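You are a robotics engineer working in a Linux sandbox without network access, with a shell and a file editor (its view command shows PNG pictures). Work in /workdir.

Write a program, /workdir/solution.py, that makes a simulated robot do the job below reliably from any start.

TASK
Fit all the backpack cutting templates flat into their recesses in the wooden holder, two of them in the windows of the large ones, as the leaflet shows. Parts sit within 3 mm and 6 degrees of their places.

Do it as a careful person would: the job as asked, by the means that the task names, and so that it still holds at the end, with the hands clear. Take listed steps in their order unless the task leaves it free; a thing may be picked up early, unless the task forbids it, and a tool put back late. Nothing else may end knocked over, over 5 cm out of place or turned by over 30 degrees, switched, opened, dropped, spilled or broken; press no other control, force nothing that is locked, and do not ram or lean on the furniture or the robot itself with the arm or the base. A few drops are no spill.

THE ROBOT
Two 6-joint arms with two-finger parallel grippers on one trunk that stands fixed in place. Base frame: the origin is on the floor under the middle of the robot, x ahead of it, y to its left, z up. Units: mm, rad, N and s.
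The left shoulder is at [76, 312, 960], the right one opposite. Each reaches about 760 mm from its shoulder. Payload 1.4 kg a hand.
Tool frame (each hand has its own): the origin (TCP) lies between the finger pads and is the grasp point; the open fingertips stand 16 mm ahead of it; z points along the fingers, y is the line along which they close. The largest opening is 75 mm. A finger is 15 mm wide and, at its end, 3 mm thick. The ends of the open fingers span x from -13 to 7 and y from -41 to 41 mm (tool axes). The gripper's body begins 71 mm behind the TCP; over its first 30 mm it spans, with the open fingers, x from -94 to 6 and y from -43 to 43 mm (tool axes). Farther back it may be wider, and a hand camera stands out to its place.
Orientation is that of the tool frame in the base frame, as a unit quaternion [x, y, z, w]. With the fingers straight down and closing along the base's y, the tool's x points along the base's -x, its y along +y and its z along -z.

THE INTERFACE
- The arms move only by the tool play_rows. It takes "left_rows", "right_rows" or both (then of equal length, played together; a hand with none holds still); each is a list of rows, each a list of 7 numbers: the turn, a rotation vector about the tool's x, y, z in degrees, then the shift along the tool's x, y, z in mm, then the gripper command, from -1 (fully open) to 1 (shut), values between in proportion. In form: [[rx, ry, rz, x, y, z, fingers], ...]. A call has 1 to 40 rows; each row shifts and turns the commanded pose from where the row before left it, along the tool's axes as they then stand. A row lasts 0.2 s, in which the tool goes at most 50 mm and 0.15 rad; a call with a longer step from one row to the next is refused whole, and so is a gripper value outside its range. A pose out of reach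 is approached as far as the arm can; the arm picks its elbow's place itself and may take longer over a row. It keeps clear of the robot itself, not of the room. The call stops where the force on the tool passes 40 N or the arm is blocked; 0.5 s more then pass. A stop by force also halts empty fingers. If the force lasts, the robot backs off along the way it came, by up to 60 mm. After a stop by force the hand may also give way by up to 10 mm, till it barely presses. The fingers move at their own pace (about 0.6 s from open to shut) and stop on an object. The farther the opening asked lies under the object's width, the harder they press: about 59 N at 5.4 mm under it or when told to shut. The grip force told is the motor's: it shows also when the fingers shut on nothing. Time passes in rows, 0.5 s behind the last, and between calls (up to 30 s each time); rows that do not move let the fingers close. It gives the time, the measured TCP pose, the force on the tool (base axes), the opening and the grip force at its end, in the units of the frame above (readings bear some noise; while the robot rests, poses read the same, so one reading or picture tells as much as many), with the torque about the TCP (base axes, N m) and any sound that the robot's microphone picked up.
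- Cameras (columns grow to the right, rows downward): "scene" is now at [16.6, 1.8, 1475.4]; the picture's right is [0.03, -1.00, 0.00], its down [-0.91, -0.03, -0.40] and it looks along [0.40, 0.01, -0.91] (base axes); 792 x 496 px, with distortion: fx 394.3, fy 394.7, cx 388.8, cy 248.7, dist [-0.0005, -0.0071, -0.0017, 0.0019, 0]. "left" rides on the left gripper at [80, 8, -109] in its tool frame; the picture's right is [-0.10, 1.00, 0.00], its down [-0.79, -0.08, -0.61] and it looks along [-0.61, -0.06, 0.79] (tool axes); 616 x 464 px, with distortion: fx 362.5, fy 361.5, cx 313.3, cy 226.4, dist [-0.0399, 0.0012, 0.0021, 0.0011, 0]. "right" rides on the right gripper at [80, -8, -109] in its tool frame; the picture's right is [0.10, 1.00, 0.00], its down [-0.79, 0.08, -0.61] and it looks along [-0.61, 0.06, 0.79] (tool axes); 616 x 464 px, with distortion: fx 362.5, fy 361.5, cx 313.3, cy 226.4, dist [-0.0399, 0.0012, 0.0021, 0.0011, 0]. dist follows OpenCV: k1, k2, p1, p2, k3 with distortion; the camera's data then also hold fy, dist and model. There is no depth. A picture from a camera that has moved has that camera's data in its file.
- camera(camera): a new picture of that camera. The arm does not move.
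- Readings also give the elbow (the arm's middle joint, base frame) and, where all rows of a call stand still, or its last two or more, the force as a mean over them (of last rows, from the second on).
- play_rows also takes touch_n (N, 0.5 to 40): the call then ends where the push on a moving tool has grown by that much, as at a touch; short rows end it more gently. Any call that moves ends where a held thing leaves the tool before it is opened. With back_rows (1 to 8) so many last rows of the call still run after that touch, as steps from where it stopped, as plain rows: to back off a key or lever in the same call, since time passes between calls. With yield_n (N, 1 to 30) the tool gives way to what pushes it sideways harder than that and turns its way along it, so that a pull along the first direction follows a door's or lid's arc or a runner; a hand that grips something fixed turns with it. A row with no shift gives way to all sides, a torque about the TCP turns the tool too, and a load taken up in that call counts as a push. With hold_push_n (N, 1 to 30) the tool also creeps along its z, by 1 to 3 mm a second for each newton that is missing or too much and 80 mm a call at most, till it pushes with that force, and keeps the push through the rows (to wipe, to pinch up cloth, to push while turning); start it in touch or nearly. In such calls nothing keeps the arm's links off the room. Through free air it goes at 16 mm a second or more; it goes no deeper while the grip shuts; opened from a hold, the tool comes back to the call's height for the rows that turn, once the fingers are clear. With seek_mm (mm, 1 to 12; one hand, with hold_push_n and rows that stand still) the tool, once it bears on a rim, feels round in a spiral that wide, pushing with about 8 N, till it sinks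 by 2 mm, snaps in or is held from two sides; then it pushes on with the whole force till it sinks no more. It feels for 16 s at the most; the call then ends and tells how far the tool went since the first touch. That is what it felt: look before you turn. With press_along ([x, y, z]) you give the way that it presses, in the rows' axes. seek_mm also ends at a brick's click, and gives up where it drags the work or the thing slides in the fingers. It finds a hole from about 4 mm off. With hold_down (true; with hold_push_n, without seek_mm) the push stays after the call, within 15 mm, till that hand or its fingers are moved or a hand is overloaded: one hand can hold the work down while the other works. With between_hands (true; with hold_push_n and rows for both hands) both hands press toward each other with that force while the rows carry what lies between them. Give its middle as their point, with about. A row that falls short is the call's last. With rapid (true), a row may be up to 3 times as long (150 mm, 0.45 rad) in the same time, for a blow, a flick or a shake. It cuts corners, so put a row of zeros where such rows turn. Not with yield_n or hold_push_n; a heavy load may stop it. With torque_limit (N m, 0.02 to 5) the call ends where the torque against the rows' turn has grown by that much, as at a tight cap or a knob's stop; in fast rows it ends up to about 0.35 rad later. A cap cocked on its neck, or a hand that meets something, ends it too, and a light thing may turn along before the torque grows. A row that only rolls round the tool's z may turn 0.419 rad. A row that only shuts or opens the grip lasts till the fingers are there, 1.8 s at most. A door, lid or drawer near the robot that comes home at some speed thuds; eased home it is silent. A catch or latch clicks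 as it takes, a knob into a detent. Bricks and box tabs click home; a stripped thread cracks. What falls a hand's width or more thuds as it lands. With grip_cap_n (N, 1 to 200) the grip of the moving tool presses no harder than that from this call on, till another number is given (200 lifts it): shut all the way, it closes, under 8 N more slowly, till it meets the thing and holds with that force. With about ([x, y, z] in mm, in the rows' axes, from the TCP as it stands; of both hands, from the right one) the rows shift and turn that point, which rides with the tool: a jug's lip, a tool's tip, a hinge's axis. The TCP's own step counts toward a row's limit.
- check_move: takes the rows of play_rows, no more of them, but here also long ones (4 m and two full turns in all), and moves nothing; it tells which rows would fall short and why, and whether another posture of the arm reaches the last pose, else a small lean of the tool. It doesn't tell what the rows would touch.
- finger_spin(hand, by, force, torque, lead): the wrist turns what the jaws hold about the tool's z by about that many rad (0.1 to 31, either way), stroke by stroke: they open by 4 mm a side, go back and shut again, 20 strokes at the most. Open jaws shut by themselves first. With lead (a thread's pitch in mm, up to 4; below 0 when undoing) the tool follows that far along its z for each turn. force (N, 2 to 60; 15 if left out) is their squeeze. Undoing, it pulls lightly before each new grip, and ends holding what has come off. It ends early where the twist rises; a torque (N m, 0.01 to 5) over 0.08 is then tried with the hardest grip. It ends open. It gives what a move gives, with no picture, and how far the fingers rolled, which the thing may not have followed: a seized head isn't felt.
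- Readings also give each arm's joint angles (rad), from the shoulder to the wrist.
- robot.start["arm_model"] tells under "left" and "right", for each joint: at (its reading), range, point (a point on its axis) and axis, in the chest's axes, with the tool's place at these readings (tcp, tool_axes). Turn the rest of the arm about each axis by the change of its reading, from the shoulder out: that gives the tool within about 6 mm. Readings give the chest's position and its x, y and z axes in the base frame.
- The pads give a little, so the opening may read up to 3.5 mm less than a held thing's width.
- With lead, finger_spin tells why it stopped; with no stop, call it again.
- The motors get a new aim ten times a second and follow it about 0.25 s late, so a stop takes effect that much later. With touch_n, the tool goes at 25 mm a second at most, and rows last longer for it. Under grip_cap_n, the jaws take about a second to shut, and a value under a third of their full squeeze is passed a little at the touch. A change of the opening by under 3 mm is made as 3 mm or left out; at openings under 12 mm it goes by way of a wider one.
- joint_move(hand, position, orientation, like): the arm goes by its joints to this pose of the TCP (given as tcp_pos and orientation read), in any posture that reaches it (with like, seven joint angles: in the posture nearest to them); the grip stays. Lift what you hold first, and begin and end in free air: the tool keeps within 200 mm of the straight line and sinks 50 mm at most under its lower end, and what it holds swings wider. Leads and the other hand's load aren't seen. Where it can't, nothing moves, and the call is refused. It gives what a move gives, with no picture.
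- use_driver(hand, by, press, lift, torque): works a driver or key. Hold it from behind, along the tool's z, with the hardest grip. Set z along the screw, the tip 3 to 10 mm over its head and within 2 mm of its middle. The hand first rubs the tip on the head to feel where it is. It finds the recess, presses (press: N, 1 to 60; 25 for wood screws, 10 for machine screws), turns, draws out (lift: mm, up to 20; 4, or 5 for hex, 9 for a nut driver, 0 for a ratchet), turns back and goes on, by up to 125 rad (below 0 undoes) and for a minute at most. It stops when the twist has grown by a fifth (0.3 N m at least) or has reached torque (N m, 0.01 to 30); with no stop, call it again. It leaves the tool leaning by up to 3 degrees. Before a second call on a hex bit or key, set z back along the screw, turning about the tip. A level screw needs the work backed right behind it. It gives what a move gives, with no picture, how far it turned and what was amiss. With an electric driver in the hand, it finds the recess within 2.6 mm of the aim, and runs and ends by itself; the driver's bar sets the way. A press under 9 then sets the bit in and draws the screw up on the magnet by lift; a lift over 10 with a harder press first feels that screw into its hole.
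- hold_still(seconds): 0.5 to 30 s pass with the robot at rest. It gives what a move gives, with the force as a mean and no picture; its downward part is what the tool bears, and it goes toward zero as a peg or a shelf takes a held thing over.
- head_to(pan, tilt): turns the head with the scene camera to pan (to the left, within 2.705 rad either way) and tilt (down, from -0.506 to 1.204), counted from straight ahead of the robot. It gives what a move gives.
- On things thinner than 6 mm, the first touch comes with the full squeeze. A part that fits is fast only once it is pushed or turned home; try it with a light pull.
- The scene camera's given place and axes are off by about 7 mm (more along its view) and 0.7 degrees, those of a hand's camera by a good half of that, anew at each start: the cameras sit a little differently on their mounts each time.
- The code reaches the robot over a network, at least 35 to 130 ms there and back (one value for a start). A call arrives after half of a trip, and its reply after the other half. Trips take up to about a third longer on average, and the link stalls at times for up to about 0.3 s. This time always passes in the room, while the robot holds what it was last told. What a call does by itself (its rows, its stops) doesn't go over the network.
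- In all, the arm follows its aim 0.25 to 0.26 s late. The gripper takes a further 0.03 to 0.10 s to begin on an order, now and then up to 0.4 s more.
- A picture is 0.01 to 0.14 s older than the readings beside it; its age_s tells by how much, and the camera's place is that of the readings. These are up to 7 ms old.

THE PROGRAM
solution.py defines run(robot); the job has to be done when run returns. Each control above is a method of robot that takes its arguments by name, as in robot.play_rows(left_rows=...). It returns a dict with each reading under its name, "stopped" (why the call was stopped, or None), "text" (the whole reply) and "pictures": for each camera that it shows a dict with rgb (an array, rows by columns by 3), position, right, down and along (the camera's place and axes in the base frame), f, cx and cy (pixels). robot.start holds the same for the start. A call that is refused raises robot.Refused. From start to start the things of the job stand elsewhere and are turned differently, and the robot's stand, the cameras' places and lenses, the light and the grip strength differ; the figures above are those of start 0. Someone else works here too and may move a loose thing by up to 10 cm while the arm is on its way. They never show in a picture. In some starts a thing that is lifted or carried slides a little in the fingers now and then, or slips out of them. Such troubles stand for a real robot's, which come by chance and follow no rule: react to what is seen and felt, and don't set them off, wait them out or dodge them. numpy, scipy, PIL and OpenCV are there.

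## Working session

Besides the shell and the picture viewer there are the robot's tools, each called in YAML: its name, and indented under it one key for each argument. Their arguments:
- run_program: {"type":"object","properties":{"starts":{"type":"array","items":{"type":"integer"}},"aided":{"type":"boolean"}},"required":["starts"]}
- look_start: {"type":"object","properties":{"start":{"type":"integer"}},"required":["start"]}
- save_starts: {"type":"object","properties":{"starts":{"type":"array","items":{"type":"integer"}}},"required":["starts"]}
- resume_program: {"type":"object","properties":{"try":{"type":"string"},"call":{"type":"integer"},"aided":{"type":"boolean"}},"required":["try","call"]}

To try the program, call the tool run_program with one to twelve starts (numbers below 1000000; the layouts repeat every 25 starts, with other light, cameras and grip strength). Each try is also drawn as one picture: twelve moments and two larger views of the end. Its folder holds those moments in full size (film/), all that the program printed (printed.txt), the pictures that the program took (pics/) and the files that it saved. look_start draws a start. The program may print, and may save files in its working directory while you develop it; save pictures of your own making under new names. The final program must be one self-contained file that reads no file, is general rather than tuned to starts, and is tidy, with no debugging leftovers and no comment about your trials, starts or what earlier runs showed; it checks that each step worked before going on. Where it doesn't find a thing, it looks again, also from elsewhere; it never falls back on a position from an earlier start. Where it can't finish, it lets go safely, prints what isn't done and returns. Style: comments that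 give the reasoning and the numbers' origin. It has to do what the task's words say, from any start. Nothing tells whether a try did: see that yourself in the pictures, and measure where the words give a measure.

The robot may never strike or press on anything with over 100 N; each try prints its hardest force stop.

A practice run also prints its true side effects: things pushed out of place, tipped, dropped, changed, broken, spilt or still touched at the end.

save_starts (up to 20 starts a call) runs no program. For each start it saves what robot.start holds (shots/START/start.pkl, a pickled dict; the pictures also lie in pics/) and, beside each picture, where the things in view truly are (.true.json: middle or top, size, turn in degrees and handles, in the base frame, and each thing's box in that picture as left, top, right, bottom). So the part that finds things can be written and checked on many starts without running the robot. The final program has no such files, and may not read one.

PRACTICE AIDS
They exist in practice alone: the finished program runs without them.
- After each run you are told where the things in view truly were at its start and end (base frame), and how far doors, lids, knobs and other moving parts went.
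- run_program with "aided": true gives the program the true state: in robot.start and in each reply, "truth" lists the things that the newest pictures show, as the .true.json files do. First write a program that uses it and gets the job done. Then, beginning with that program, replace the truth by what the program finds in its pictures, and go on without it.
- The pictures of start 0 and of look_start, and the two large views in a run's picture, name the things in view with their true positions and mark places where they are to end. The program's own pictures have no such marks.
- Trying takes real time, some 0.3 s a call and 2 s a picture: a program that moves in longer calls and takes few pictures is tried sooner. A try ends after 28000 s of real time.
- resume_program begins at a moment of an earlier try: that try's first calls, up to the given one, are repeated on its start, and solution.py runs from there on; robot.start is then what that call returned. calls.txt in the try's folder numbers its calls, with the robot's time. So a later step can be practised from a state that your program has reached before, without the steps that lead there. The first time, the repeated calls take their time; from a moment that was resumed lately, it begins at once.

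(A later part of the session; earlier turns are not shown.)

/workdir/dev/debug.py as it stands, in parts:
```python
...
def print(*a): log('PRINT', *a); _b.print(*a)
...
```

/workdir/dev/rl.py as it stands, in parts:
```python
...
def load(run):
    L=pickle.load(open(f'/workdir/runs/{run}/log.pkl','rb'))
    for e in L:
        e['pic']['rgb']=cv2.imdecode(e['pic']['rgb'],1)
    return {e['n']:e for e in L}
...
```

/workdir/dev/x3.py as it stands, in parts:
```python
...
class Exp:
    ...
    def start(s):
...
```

run_program:
  starts: [150,151,152,153,154,155,156,157,158,159,160,161]

```text
start 150: the program ran to its end; ended at 993 s after 388 calls; force stops 0; side effects: none; picture: runs/036_start150/film.png
truly, at the start (base frame, mm): back panel template middle [514.0, 192.0, 780.0], turned 90.0 degrees; front panel template middle [514.0, -272.0, 780.0], turned -96.0 degrees; left gusset template middle [519.0, -358.0, 780.0], turned 90.0 degrees; right gusset template middle [495.0, 308.0, 780.0], turned 70.0 degrees; left strap template middle [588.0, 376.0, 762.0], turned 84.0 degrees; right strap template middle [515.0, -418.0, 780.0], turned 90.0 degrees; bag floor template middle [366.0, 303.0, 780.0], turned 28.0 degrees; side pocket template middle [343.0, -225.0, 770.0], turned 90.0 degrees; handle template middle [398.0, 211.0, 780.0], turned 96.0 degrees; front pocket template middle [367.0, -354.0, 780.0], turned 155.0 degrees; lash patch template middle [416.0, -430.0, 780.0], turned 170.0 degrees
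truly, at the end (base frame, mm): back panel template middle [508.0, 8.0, 792.0], turned -90.0 degrees; front panel template middle [508.0, -88.0, 792.0], turned -90.0 degrees; left gusset template middle [507.0, 74.0, 792.0], turned -90.0 degrees; right gusset template middle [507.0, -154.0, 792.0], turned -90.0 degrees; left strap template middle [507.0, 114.0, 792.0], turned -89.0 degrees; right strap template middle [506.0, -194.0, 792.0], turned -90.0 degrees; bag floor template middle [424.0, -40.0, 792.0], turned -90.0 degrees; side pocket template middle [425.0, 65.0, 792.0], turned -90.0 degrees; handle template middle [424.0, -150.0, 792.0], turned 90.0 degrees; front pocket template middle [488.0, -89.0, 792.0], turned -89.0 degrees; lash patch template middle [528.0, 7.0, 792.0], turned 180.0 degrees
right strap: it lies otherwise than thought
All templates are in place.

start 151: the program ran to its end; ended at 1081 s after 395 calls; force stops 0; side effects: none; picture: runs/036_start151/film.png
truly, at the start (base frame, mm): back panel template middle [464.0, 292.0, 780.0], turned 90.0 degrees; front panel template middle [464.0, -172.0, 780.0], turned -96.0 degrees; left gusset template middle [469.0, -258.0, 780.0], turned 90.0 degrees; right gusset template middle [467.0, 378.0, 780.0], turned -85.0 degrees; left strap template middle [353.0, 490.0, 762.0], turned 67.0 degrees; right strap template middle [476.0, -347.0, 778.0], turned -164.0 degrees; bag floor template middle [350.0, 395.0, 780.0], turned 90.0 degrees; side pocket template middle [283.0, -67.0, 769.0], turned -172.0 degrees; handle template middle [356.0, 305.0, 780.0], turned -10.0 degrees; front pocket template middle [350.0, -240.0, 780.0], turned 180.0 degrees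; lash patch template middle [377.0, -314.0, 780.0], turned -25.0 degrees; template holder middle [432.0, 60.0, 777.0], turned -90.0 degrees; grey project board middle [418.0, 60.0, 759.0], turned -90.0 degrees; leaflet middle [631.0, 25.0, 883.0], turned -90.0 degrees
truly, at the end (base frame, mm): back panel template middle [458.0, 109.0, 792.0], turned -90.0 degrees; front panel template middle [458.0, 11.0, 792.0], turned -90.0 degrees; left gusset template middle [458.0, 174.0, 792.0], turned -90.0 degrees; right gusset template middle [456.0, -56.0, 792.0], turned -90.0 degrees; left strap template middle [457.0, 214.0, 792.0], turned -89.0 degrees; right strap template middle [456.0, -94.0, 792.0], turned -90.0 degrees; bag floor template middle [374.0, 60.0, 792.0], turned -90.0 degrees; side pocket template middle [375.0, 165.0, 792.0], turned -90.0 degrees; handle template middle [374.0, -50.0, 792.0], turned 90.0 degrees; front pocket template middle [438.0, 12.0, 792.0], turned -90.0 degrees; lash patch template middle [479.0, 109.0, 792.0], turned 90.0 degrees
lash patch: the right arm was stopped: stopped in row 5 (right hand): the held thing left the tool; the commanded pose is now the measured one
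All templates are in place.

start 152: the program ran to its end; ended at 1611 s after 564 calls; force stops 0; side effects: none; picture: runs/036_start152/film.png
truly, at the start (base frame, mm): back panel template middle [564.0, 292.0, 780.0], turned 90.0 degrees; front panel template middle [564.0, -172.0, 780.0], turned -96.0 degrees; left gusset template middle [569.0, -258.0, 780.0], turned 90.0 degrees; right gusset template middle [588.0, 380.0, 780.0], turned 98.0 degrees; left strap template middle [632.0, 487.0, 757.0], turned 171.0 degrees; right strap template middle [526.0, -355.0, 775.0], turned 33.0 degrees; bag floor template middle [416.0, 405.0, 780.0], turned 161.0 degrees; side pocket template middle [450.0, -165.0, 780.0], turned 0.0 degrees; handle template middle [456.0, 305.0, 780.0], turned -10.0 degrees; front pocket template middle [450.0, -240.0, 780.0], turned 180.0 degrees; lash patch template middle [452.0, -312.0, 780.0], turned -60.0 degrees
truly, at the end (base frame, mm): back panel template middle [555.0, 84.0, 792.0], turned -93.0 degrees; front panel template middle [549.0, -11.0, 792.0], turned -93.0 degrees; left gusset template middle [558.0, 151.0, 792.0], turned -93.0 degrees; right gusset template middle [544.0, -78.0, 792.0], turned -93.0 degrees; left strap template middle [560.0, 190.0, 792.0], turned -93.0 degrees; right strap template middle [541.0, -117.0, 792.0], turned -93.0 degrees; bag floor template middle [469.0, 42.0, 792.0], turned -93.0 degrees; side pocket template middle [475.0, 146.0, 792.0], turned -93.0 degrees; handle template middle [462.0, -69.0, 792.0], turned -94.0 degrees; front pocket template middle [529.0, -11.0, 792.0], turned -93.0 degrees; lash patch template middle [576.0, 84.0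, 792.0], turned -93.0 degrees
front panel: the holder was not seen where it had been, and was sought anew
left strap: it lies otherwise than thought
left strap: it lies otherwise than thought
handle: the left arm was stopped: stopped in row 5 (left hand): the held thing left the tool; the commanded pose is now the measured one
All templates are in place.

start 153: the program ran to its end; ended at 1175 s after 484 calls; force stops 0; side effects: none; picture: runs/036_start153/film.png
truly, at the start (base frame, mm): back panel template middle [564.0, 92.0, 780.0], turned 90.0 degrees; front panel template middle [564.0, -372.0, 780.0], turned -96.0 degrees; left gusset template middle [569.0, -458.0, 780.0], turned 90.0 degrees; right gusset template middle [567.0, 178.0, 780.0], turned -85.0 degrees; left strap template middle [623.0, 292.0, 762.0], turned 39.0 degrees; right strap template middle [522.0, -537.0, 780.0], turned -24.0 degrees; bag floor template middle [450.0, 195.0, 780.0], turned 90.0 degrees; side pocket template middle [390.0, -378.0, 769.0], turned -90.0 degrees; handle template middle [437.0, 115.0, 780.0], turned 31.0 degrees; front pocket template middle [463.0, -441.0, 780.0], turned 101.0 degrees; lash patch template middle [440.0, -525.0, 780.0], turned 64.0 degrees
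truly, at the end (base frame, mm): back panel template middle [558.0, -92.0, 792.0], turned -90.0 degrees; front panel template middle [558.0, -187.0, 792.0], turned -90.0 degrees; left gusset template middle [558.0, -25.0, 792.0], turned -90.0 degrees; right gusset template middle [557.0, -254.0, 792.0], turned -90.0 degrees; left strap template middle [557.0, 14.0, 792.0], turned -89.0 degrees; right strap template middle [556.0, -294.0, 792.0], turned -90.0 degrees; bag floor template middle [474.0, -140.0, 792.0], turned -90.0 degrees; side pocket template middle [475.0, -35.0, 792.0], turned -90.0 degrees; handle template middle [474.0, -249.0, 792.0], turned 90.0 degrees; front pocket template middle [538.0, -187.0, 792.0], turned -89.0 degrees; lash patch template middle [579.0, -92.0, 792.0], turned 90.0 degrees
handle: it does not lie flat in its recess
All templates are in place.

start 154: the program ran to its end; ended at 1391 s after 507 calls; force stops 0; side effects: none; picture: runs/036_start154/film.png
truly, at the start (base frame, mm): back panel template middle [564.0, 142.0, 780.0], turned 90.0 degrees; front panel template middle [564.0, -322.0, 780.0], turned -96.0 degrees; left gusset template middle [569.0, -408.0, 780.0], turned 90.0 degrees; right gusset template middle [637.0, 243.0, 777.0], turned 49.0 degrees; left strap template middle [549.0, 371.0, 762.0], turned 44.0 degrees; right strap template middle [557.0, -502.0, 776.0], turned 29.0 degrees; bag floor template middle [455.0, 228.0, 780.0], turned -115.0 degrees; side pocket template middle [390.0, -198.0, 769.0], turned -90.0 degrees; handle template middle [456.0, 155.0, 780.0], turned -10.0 degrees; front pocket template middle [433.0, -310.0, 780.0], turned -64.0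 degrees; lash patch template middle [432.0, -519.0, 760.0], turned -159.0 degrees
truly, at the end (base frame, mm): back panel template middle [558.0, -43.0, 792.0], turned -90.0 degrees; front panel template middle [558.0, -139.0, 792.0], turned -90.0 degrees; left gusset template middle [558.0, 24.0, 792.0], turned -90.0 degrees; right gusset template middle [557.0, -205.0, 792.0], turned -90.0 degrees; left strap template middle [557.0, 64.0, 792.0], turned -89.0 degrees; right strap template middle [556.0, -244.0, 792.0], turned -90.0 degrees; bag floor template middle [474.0, -90.0, 792.0], turned -90.0 degrees; side pocket template middle [475.0, 15.0, 792.0], turned -90.0 degrees; handle template middle [474.0, -200.0, 792.0], turned 90.0 degrees; front pocket template middle [539.0, -139.0, 792.0], turned -90.0 degrees; lash patch template middle [579.0, -43.0, 792.0], turned -89.0 degrees
front pocket: it lies otherwise than thought
right gusset: the fingers missed it
All templates are in place.

start 155: the program ran to its end; ended at 1182 s after 452 calls; force stops 0; side effects: none; picture: runs/036_start155/film.png
truly, at the start (base frame, mm): back panel template middle [514.0, 192.0, 780.0], turned 90.0 degrees; front panel template middle [514.0, -272.0, 780.0], turned -96.0 degrees; left gusset template middle [519.0, -358.0, 780.0], turned 90.0 degrees; right gusset template middle [517.0, 278.0, 780.0], turned -85.0 degrees; left strap template middle [618.0, 327.0, 762.0], turned 33.0 degrees; right strap template middle [551.0, -470.0, 756.0], turned -58.0 degrees; bag floor template middle [400.0, 295.0, 780.0], turned 90.0 degrees; side pocket template middle [367.0, -264.0, 780.0], turned 170.0 degrees; handle template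 middle [411.0, 180.0, 780.0], turned -146.0 degrees; front pocket template middle [361.0, -342.0, 780.0], turned -15.0 degrees; lash patch template middle [402.0, -412.0, 780.0], turned -60.0 degrees; template holder middle [482.0, -40.0, 777.0], turned -90.0 degrees; grey project board middle [468.0, -40.0, 759.0], turned -90.0 degrees; leaflet middle [681.0, -75.0, 883.0], turned -90.0 degrees
truly, at the end (base frame, mm): back panel template middle [508.0, 7.0, 792.0], turned -90.0 degrees; front panel template middle [508.0, -88.0, 792.0], turned -90.0 degrees; left gusset template middle [508.0, 74.0, 792.0], turned -90.0 degrees; right gusset template middle [506.0, -155.0, 792.0], turned -90.0 degrees; left strap template middle [507.0, 114.0, 792.0], turned -89.0 degrees; right strap template middle [506.0, -194.0, 792.0], turned -90.0 degrees; bag floor template middle [424.0, -40.0, 792.0], turned -90.0 degrees; side pocket template middle [425.0, 64.0, 792.0], turned -90.0 degrees; handle template middle [424.0, -150.0, 792.0], turned -90.0 degrees; front pocket template middle [489.0, -88.0, 792.0], turned -90.0 degrees; lash patch template middle [530.0, 7.0, 792.0], turned 1.0 degrees
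All templates are in place.

start 156: the program ran to its end; ended at 1228 s after 449 calls; force stops 0; side effects: none; picture: runs/036_start156/film.png
truly, at the start (base frame, mm): back panel template middle [514.0, 92.0, 780.0], turned 90.0 degrees; front panel template middle [514.0, -372.0, 780.0], turned -96.0 degrees; left gusset template middle [519.0, -458.0, 780.0], turned 90.0 degrees; right gusset template middle [517.0, 178.0, 780.0], turned -85.0 degrees; left strap template middle [570.0, 240.0, 780.0], turned -107.0 degrees; right strap template middle [537.0, -549.0, 777.0], turned 165.0 degrees; bag floor template middle [365.0, 199.0, 780.0], turned -147.0 degrees; side pocket template middle [377.0, -367.0, 780.0], turned 145.0 degrees; handle template middle [406.0, 105.0, 780.0], turned -10.0 degrees; front pocket template middle [400.0, -440.0, 780.0], turned 180.0 degrees; lash patch template middle [426.0, -576.0, 760.0], turned 175.0 degrees; template holder middle [482.0, -140.0, 777.0], turned -90.0 degrees; grey project board middle [468.0, -140.0, 759.0], turned -90.0 degrees; leaflet middle [681.0, -175.0, 883.0], turned -90.0 degrees
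truly, at the end (base frame, mm): back panel template middle [508.0, -93.0, 792.0], turned -90.0 degrees; front panel template middle [508.0, -188.0, 792.0], turned -90.0 degrees; left gusset template middle [508.0, -26.0, 792.0], turned -89.0 degrees; right gusset template middle [507.0, -256.0, 792.0], turned -90.0 degrees; left strap template middle [507.0, 14.0, 792.0], turned -89.0 degrees; right strap template middle [507.0, -294.0, 792.0], turned -90.0 degrees; bag floor template middle [424.0, -141.0, 792.0], turned -90.0 degrees; side pocket template middle [425.0, -36.0, 792.0], turned -90.0 degrees; handle template middle [424.0, -250.0, 792.0], turned -90.0 degrees; front pocket template middle [488.0, -188.0, 792.0], turned -89.0 degrees; lash patch template middle [528.0, -93.0, 792.0], turned 0.0 degrees
handle: the fingers missed it
All templates are in place.

start 157: the program ran to its end; ended at 1048 s after 388 calls; force stops 0; side effects: none; picture: runs/036_start157/film.png
truly, at the start (base frame, mm): back panel template middle [464.0, 142.0, 780.0], turned 90.0 degrees; front panel template middle [464.0, -322.0, 780.0], turned -96.0 degrees; left gusset template middle [469.0, -408.0, 780.0], turned 90.0 degrees; right gusset template middle [467.0, 228.0, 780.0], turned -85.0 degrees; left strap template middle [441.0, 383.0, 762.0], turned -159.0 degrees; right strap template middle [478.0, -501.0, 777.0], turned -147.0 degrees; bag floor template middle [350.0, 245.0, 780.0], turned 90.0 degrees; side pocket template middle [318.0, -309.0, 780.0], turned -45.0 degrees; handle template middle [356.0, 155.0, 780.0], turned -10.0 degrees; front pocket template middle [363.0, -393.0, 780.0], turned -46.0 degrees; lash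 patch template middle [345.0, -482.0, 780.0], turned 157.0 degrees
truly, at the end (base frame, mm): back panel template middle [458.0, -42.0, 792.0], turned -90.0 degrees; front panel template middle [458.0, -138.0, 792.0], turned -90.0 degrees; left gusset template middle [458.0, 25.0, 792.0], turned -90.0 degrees; right gusset template middle [457.0, -205.0, 792.0], turned -90.0 degrees; left strap template middle [457.0, 64.0, 792.0], turned -89.0 degrees; right strap template middle [456.0, -244.0, 792.0], turned -90.0 degrees; bag floor template middle [374.0, -91.0, 792.0], turned -90.0 degrees; side pocket template middle [375.0, 15.0, 792.0], turned -90.0 degrees; handle template middle [374.0, -200.0, 792.0], turned -90.0 degrees; front pocket template middle [438.0, -139.0, 792.0], turned -90.0 degrees; lash patch template middle [478.0, -42.0, 792.0], turned -180.0 degrees
handle: the fingers missed it
All templates are in place.

start 158: the program ran to its end; ended at 1258 s after 430 calls; force stops 0; side effects: none; picture: runs/036_start158/film.png
truly, at the start (base frame, mm): back panel template middle [514.0, 142.0, 780.0], turned 90.0 degrees; front panel template middle [514.0, -322.0, 780.0], turned -96.0 degrees; left gusset template middle [519.0, -408.0, 780.0], turned 90.0 degrees; right gusset template middle [517.0, 228.0, 780.0], turned -85.0 degrees; left strap template middle [546.0, 370.0, 762.0], turned -136.0 degrees; right strap template middle [515.0, -468.0, 780.0], turned 90.0 degrees; bag floor template middle [400.0, 245.0, 780.0], turned 90.0 degrees; side pocket template middle [400.0, -315.0, 780.0], turned 0.0 degrees; handle template middle [339.0, 92.0, 759.0], turned -91.0 degrees; front pocket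 template middle [400.0, -390.0, 780.0], turned 180.0 degrees; lash patch template middle [359.0, -480.0, 780.0], turned -13.0 degrees; template holder middle [482.0, -90.0, 777.0], turned -90.0 degrees; grey project board middle [468.0, -90.0, 759.0], turned -90.0 degrees
truly, at the end (base frame, mm): back panel template middle [509.0, -42.0, 792.0], turned -90.0 degrees; front panel template middle [508.0, -138.0, 792.0], turned -90.0 degrees; left gusset template middle [508.0, 25.0, 792.0], turned -90.0 degrees; right gusset template middle [507.0, -204.0, 792.0], turned -90.0 degrees; left strap template middle [507.0, 64.0, 792.0], turned -89.0 degrees; right strap template middle [506.0, -244.0, 792.0], turned -90.0 degrees; bag floor template middle [424.0, -90.0, 792.0], turned -90.0 degrees; side pocket template middle [425.0, 15.0, 792.0], turned -90.0 degrees; handle template middle [424.0, -200.0, 792.0], turned -90.0 degrees; front pocket template middle [488.0, -137.0, 792.0], turned -89.0 degrees; lash patch template middle [530.0, -41.0, 792.0], turned 0.0 degrees
All templates are in place.

start 159: the program ran to its end; ended at 1358 s after 497 calls; force stops 0; side effects: none; picture: runs/036_start159/film.png
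truly, at the start (base frame, mm): back panel template middle [614.0, 142.0, 780.0], turned 90.0 degrees; front panel template middle [614.0, -322.0, 780.0], turned -96.0 degrees; left gusset template middle [460.0, -407.0, 780.0], turned -3.0 degrees; right gusset template middle [617.0, 228.0, 780.0], turned -85.0 degrees; left strap template middle [487.0, 349.0, 771.0], turned 161.0 degrees; right strap template middle [630.0, -481.0, 780.0], turned 24.0 degrees; bag floor template middle [500.0, 245.0, 780.0], turned 90.0 degrees; side pocket template middle [446.0, -199.0, 773.0], turned -61.0 degrees; handle template middle [435.0, 149.0, 765.0], turned 109.0 degrees; front pocket template middle [524.0, -360.0, 780.0], turned -85.0 degrees; lash patch template middle [442.0, -478.0, 767.0], turned -57.0 degrees
truly, at the end (base frame, mm): back panel template middle [608.0, -43.0, 792.0], turned -90.0 degrees; front panel template middle [608.0, -138.0, 792.0], turned -90.0 degrees; left gusset template middle [608.0, 24.0, 792.0], turned -90.0 degrees; right gusset template middle [607.0, -206.0, 792.0], turned -90.0 degrees; left strap template middle [607.0, 64.0, 792.0], turned -89.0 degrees; right strap template middle [606.0, -244.0, 792.0], turned -90.0 degrees; bag floor template middle [524.0, -91.0, 792.0], turned -90.0 degrees; side pocket template middle [525.0, 15.0, 792.0], turned -90.0 degrees; handle template middle [525.0, -200.0, 792.0], turned 90.0 degrees; front pocket template middle [588.0, -138.0, 792.0], turned -90.0 degrees; lash patch template middle [628.0, -43.0, 792.0], turned 90.0 degrees
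All templates are in place.

start 160: the program ran to its end; ended at 1030 s after 388 calls; force stops 0; side effects: none; picture: runs/036_start160/film.png
truly, at the start (base frame, mm): back panel template middle [464.0, 142.0, 780.0], turned 90.0 degrees; front panel template middle [464.0, -322.0, 780.0], turned -96.0 degrees; left gusset template middle [469.0, -408.0, 780.0], turned 90.0 degrees; right gusset template middle [482.0, 229.0, 780.0], turned -104.0 degrees; left strap template middle [400.0, 348.0, 762.0], turned 49.0 degrees; right strap template middle [465.0, -468.0, 780.0], turned 90.0 degrees; bag floor template middle [350.0, 245.0, 780.0], turned 90.0 degrees; side pocket template middle [342.0, -325.0, 780.0], turned 54.0 degrees; handle template middle [356.0, 136.0, 780.0], turned 134.0 degrees; front pocket template middle [350.0, -390.0, 780.0], turned 180.0 degrees; lash patch template middle [324.0, -526.0, 760.0], turned 19.0 degrees
truly, at the end (base frame, mm): back panel template middle [458.0, -42.0, 792.0], turned -90.0 degrees; front panel template middle [459.0, -138.0, 792.0], turned -90.0 degrees; left gusset template middle [457.0, 24.0, 792.0], turned -90.0 degrees; right gusset template middle [456.0, -205.0, 792.0], turned -90.0 degrees; left strap template middle [457.0, 64.0, 792.0], turned -89.0 degrees; right strap template middle [456.0, -245.0, 792.0], turned -90.0 degrees; bag floor template middle [374.0, -90.0, 792.0], turned -90.0 degrees; side pocket template middle [375.0, 14.0, 792.0], turned -90.0 degrees; handle template middle [374.0, -201.0, 792.0], turned -90.0 degrees; front pocket template middle [440.0, -139.0, 792.0], turned -89.0 degrees; lash patch template middle [479.0, -42.0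, 792.0], turned -180.0 degrees
All templates are in place.

start 161: the program ran to its end; ended at 1100 s after 406 calls; force stops 0; side effects: none; picture: runs/036_start161/film.png
truly, at the start (base frame, mm): back panel template middle [514.0, 142.0, 780.0], turned 90.0 degrees; front panel template middle [514.0, -322.0, 780.0], turned -96.0 degrees; left gusset template middle [519.0, -408.0, 780.0], turned 90.0 degrees; right gusset template middle [517.0, 228.0, 780.0], turned -85.0 degrees; left strap template middle [485.0, 359.0, 762.0], turned 167.0 degrees; right strap template middle [543.0, -453.0, 780.0], turned 94.0 degrees; bag floor template middle [362.0, 238.0, 780.0], turned -38.0 degrees; side pocket template middle [421.0, -333.0, 780.0], turned -166.0 degrees; handle template middle [393.0, 143.0, 780.0], turned -109.0 degrees; front pocket template middle [400.0, -390.0, 780.0], turned 180.0 degrees; lash patch template middle [363.0, -527.0, 760.0], turned -112.0 degrees; template holder middle [482.0, -90.0, 777.0], turned -90.0 degrees; grey project board middle [468.0, -90.0, 759.0], turned -90.0 degrees
truly, at the end (base frame, mm): back panel template middle [508.0, -43.0, 792.0], turned -90.0 degrees; front panel template middle [508.0, -138.0, 792.0], turned -90.0 degrees; left gusset template middle [508.0, 24.0, 792.0], turned -90.0 degrees; right gusset template middle [507.0, -205.0, 792.0], turned -90.0 degrees; left strap template middle [507.0, 64.0, 792.0], turned -89.0 degrees; right strap template middle [506.0, -244.0, 792.0], turned -90.0 degrees; bag floor template middle [424.0, -91.0, 792.0], turned -90.0 degrees; side pocket template middle [425.0, 15.0, 792.0], turned -90.0 degrees; handle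 template middle [424.0, -201.0, 792.0], turned -90.0 degrees; front pocket template middle [489.0, -138.0, 792.0], turned -89.0 degrees; lash patch template middle [529.0, -42.0, 792.0], turned 179.0 degrees
All templates are in place.
```

```bash
cd /workdir; md5sum solution.py final_036.py; ls runs/036_start152 | head; ls runs/036_start152/pics | wc -l; ls runs/036_start152/pics | head -12; cat runs/036_start152/printed.txt; head -5 runs/036_start152/calls.txt | cut -c1-250; grep -n "head_to\|scene" runs/036_start152/calls.txt | cut -c1-160
```

```text
b9138bda423d63425364c02550d38b69  solution.py
b9138bda423d63425364c02550d38b69  final_036.py
calls.txt
film
film.png
pics
printed.txt
solution.py
344
000_left.json
000_left.png
000_right.json
000_right.png
000_scene.json
000_scene.png
004_scene.json
004_scene.png
007_left.json
007_left.png
009_left.json
009_left.png
front panel: the holder was not seen where it had been, and was sought anew
left strap: it lies otherwise than thought
left strap: it lies otherwise than thought
handle: the left arm was stopped: stopped in row 5 (left hand): the held thing left the tool; the commanded pose is now the measured one
All templates are in place.
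1 1.0 s joint_move
2 2.0 s joint_move
3 3.3 s head_to
4 3.4 s camera
5 17.2 s play_rows
3:3 3.3 s head_to
27:27 73.4 s head_to
98:98 483.2 s head_to
```

View /workdir/runs/036_start152/film.png

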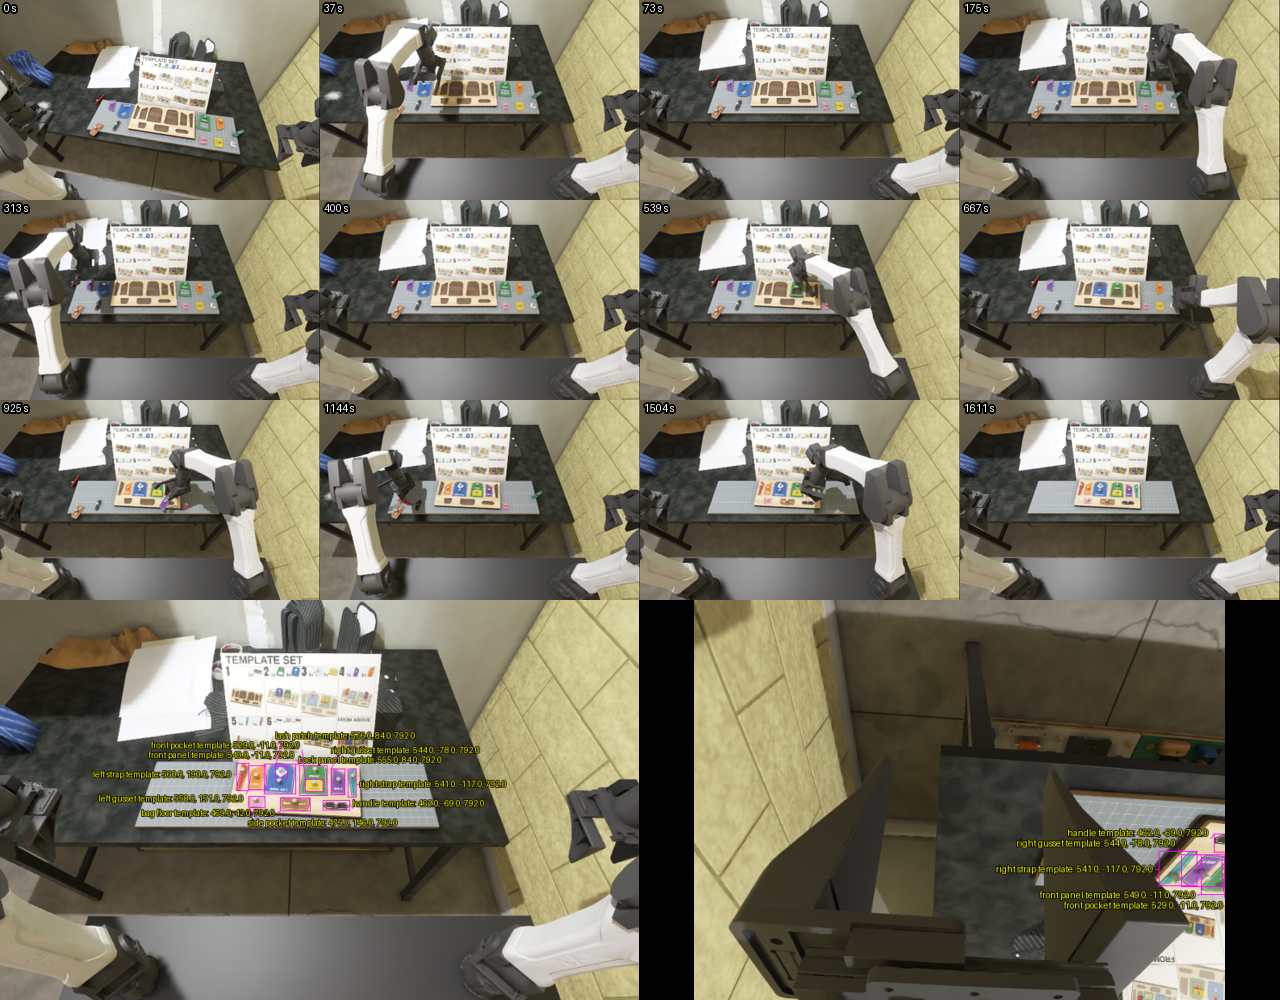

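```bash
cd /workdir; export OMP_NUM_THREADS=1 OPENBLAS_NUM_THREADS=1; cat > dev/q9.py <<'EOF'
import sys,glob,json,re
for run in sys.argv[1:]:
    C=[l.split() for l in open(f'/workdir/runs/{run}/calls.txt')]
    s=''.join({'joint_move':'J','camera':'C','play_rows':'p','head_to':'H'}.get(c[3],'?') for c in C)
    print(run)
    for m in re.finditer(r'JpC(p+)C',s): print('  ',C[m.start()+2][0],C[m.start()+2][1],len(m[1]),s[m.end():m.end()+14])
EOF
python dev/q9.py 036_start154 036_start156 036_start157
python - <<'EOF'
import json,glob
C={int(l.split()[0]):float(l.split()[1]) for l in open('/workdir/runs/036_start152/calls.txt')}
for f in sorted(glob.glob('/workdir/runs/036_start152/pics/*.json')):
    n=int(f.split('/')[-1][:3])
    if n in C and 170<C[n]<320: print(f.split('/')[-1],C[n],[round(x) for x in json.load(open(f))['position']])
EOF
```

```text
036_start154
   81 429.5 4 ppCppCppppCpCp
   103 482.6 5 pCppppppJpCppp
   120 527.8 5 ppCppCppppCpCJ
   142 576.1 7 pCpppppJpCpppp
   160 615.0 5 ppCppCppppCpCJ
   182 655.2 1 JpCppppCppCppC
   187 665.2 4 ppCppCppppCpCJ
   208 706.7 4 pCppppppJpCppp
   224 745.7 4 ppCppCppppCpCJ
   245 797.2 8 pCJpCpppppCpCp
   259 829.7 5 pCppppppJpCppp
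   276 871.4 4 ppCppCppCppppC
   301 921.9 6 ppCppCppCppppC
   328 976.1 5 pCpppppJpCpppp
   344 1006.8 4 ppCppCppppCpCp
   366 1060.2 6 pCppppppJpCppp
   384 1100.3 4 ppCppCppCppCpp
   414 1162.3 6 ppCppCppppCpCp
   438 1215.1 5 ppCppCppCppppC
036_start156
   69 368.4 5 ppCppCppppCpCJ
   91 414.9 4 pCpppppJpCpppp
   106 454.3 4 ppCppCppppCpCJ
   127 504.3 6 pCpppppJpCpppp
   144 547.5 6 pCpppppJpCpppp
   161 586.2 4 ppCppCppppCpCJ
   182 628.9 4 ppCppCppppCpCJ
   203 668.4 5 ppCppCppppCpCp
   226 723.9 4 pCppppppJpCppp
   242 759.9 4 ppCppCppppCpCp
   264 803.2 5 ppCppCppCppCpp
   293 860.7 5 ppCppCppppCpCJ
   315 904.2 12 pJpCppppCppCpp
   332 953.4 4 ppCppCppCppCpp
   359 1002.3 4 ppCppCppppCpCp
   381 1048.2 4 ppCppCppCppppC
036_start157
   69 349.8 4 ppCppCppppCpCp
   91 396.3 4 ppCppCppppCpCp
   113 448.0 4 ppCppCppppCpCJ
   134 489.6 4 ppCppCppppCpCJ
   155 527.6 4 ppCppCppppCpCp
   177 577.9 4 pCppppppJpCppp
   193 613.6 4 ppCppCppppCpCp
   215 654.0 4 ppCppCppppCpCp
   237 697.5 4 ppCppCppppCpCJ
   258 740.5 11 pJpCppppCppCpp
   274 785.4 4 ppCppCppCppCpp
   301 831.4 4 ppCppCppppCpCp
   323 876.9 4 ppCppCppppCpCp
036_scene.json 175.0 [28, 0, 1486]
039_right.json 221.1 [320, -94, 999]
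042_right.json 244.7 [323, -244, 1001]
045_right.json 270.8 [409, -242, 1008]
048_right.json 301.8 [461, -247, 971]
051_right.json 312.7 [457, -342, 949]
```

```bash
cd /workdir; md5sum solution.py final_036.py; ls runs | tail -15; ls runs/036_start156 runs/036_start156/pics | head -80
```

```text
b9138bda423d63425364c02550d38b69  solution.py
b9138bda423d63425364c02550d38b69  final_036.py
035_start124
035_start133
035_start134
036_start150
036_start151
036_start152
036_start153
036_start154
036_start155
036_start156
036_start157
036_start158
036_start159
036_start160
036_start161
runs/036_start156:
calls.txt
film
film.png
pics
printed.txt
solution.py

runs/036_start156/pics:
000_left.json
000_left.png
000_right.json
000_right.png
000_scene.json
000_scene.png
004_scene.json
004_scene.png
007_left.json
007_left.png
009_left.json
009_left.png
012_left.json
012_left.png
014_left.json
014_left.png
017_left.json
017_left.png
021_right.json
021_right.png
024_right.json
024_right.png
027_right.json
027_right.png
029_right.json
029_right.png
032_right.json
032_right.png
036_scene.json
036_scene.png
039_right.json
039_right.png
042_right.json
042_right.png
045_right.json
045_right.png
048_right.json
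048_right.png
051_right.json
051_right.png
054_right.json
054_right.png
057_right.json
057_right.png
060_right.json
060_right.png
064_left.json
064_left.png
067_left.json
067_left.png
069_left.json
069_left.png
072_left.json
072_left.png
074_left.json
074_left.png
076_left.json
076_left.png
080_right.json
080_right.png
082_right.json
082_right.png
084_right.json
084_right.png
087_right.json
087_right.png
090_right.json
090_right.png
097_right.json
097_right.png
100_right.json
```

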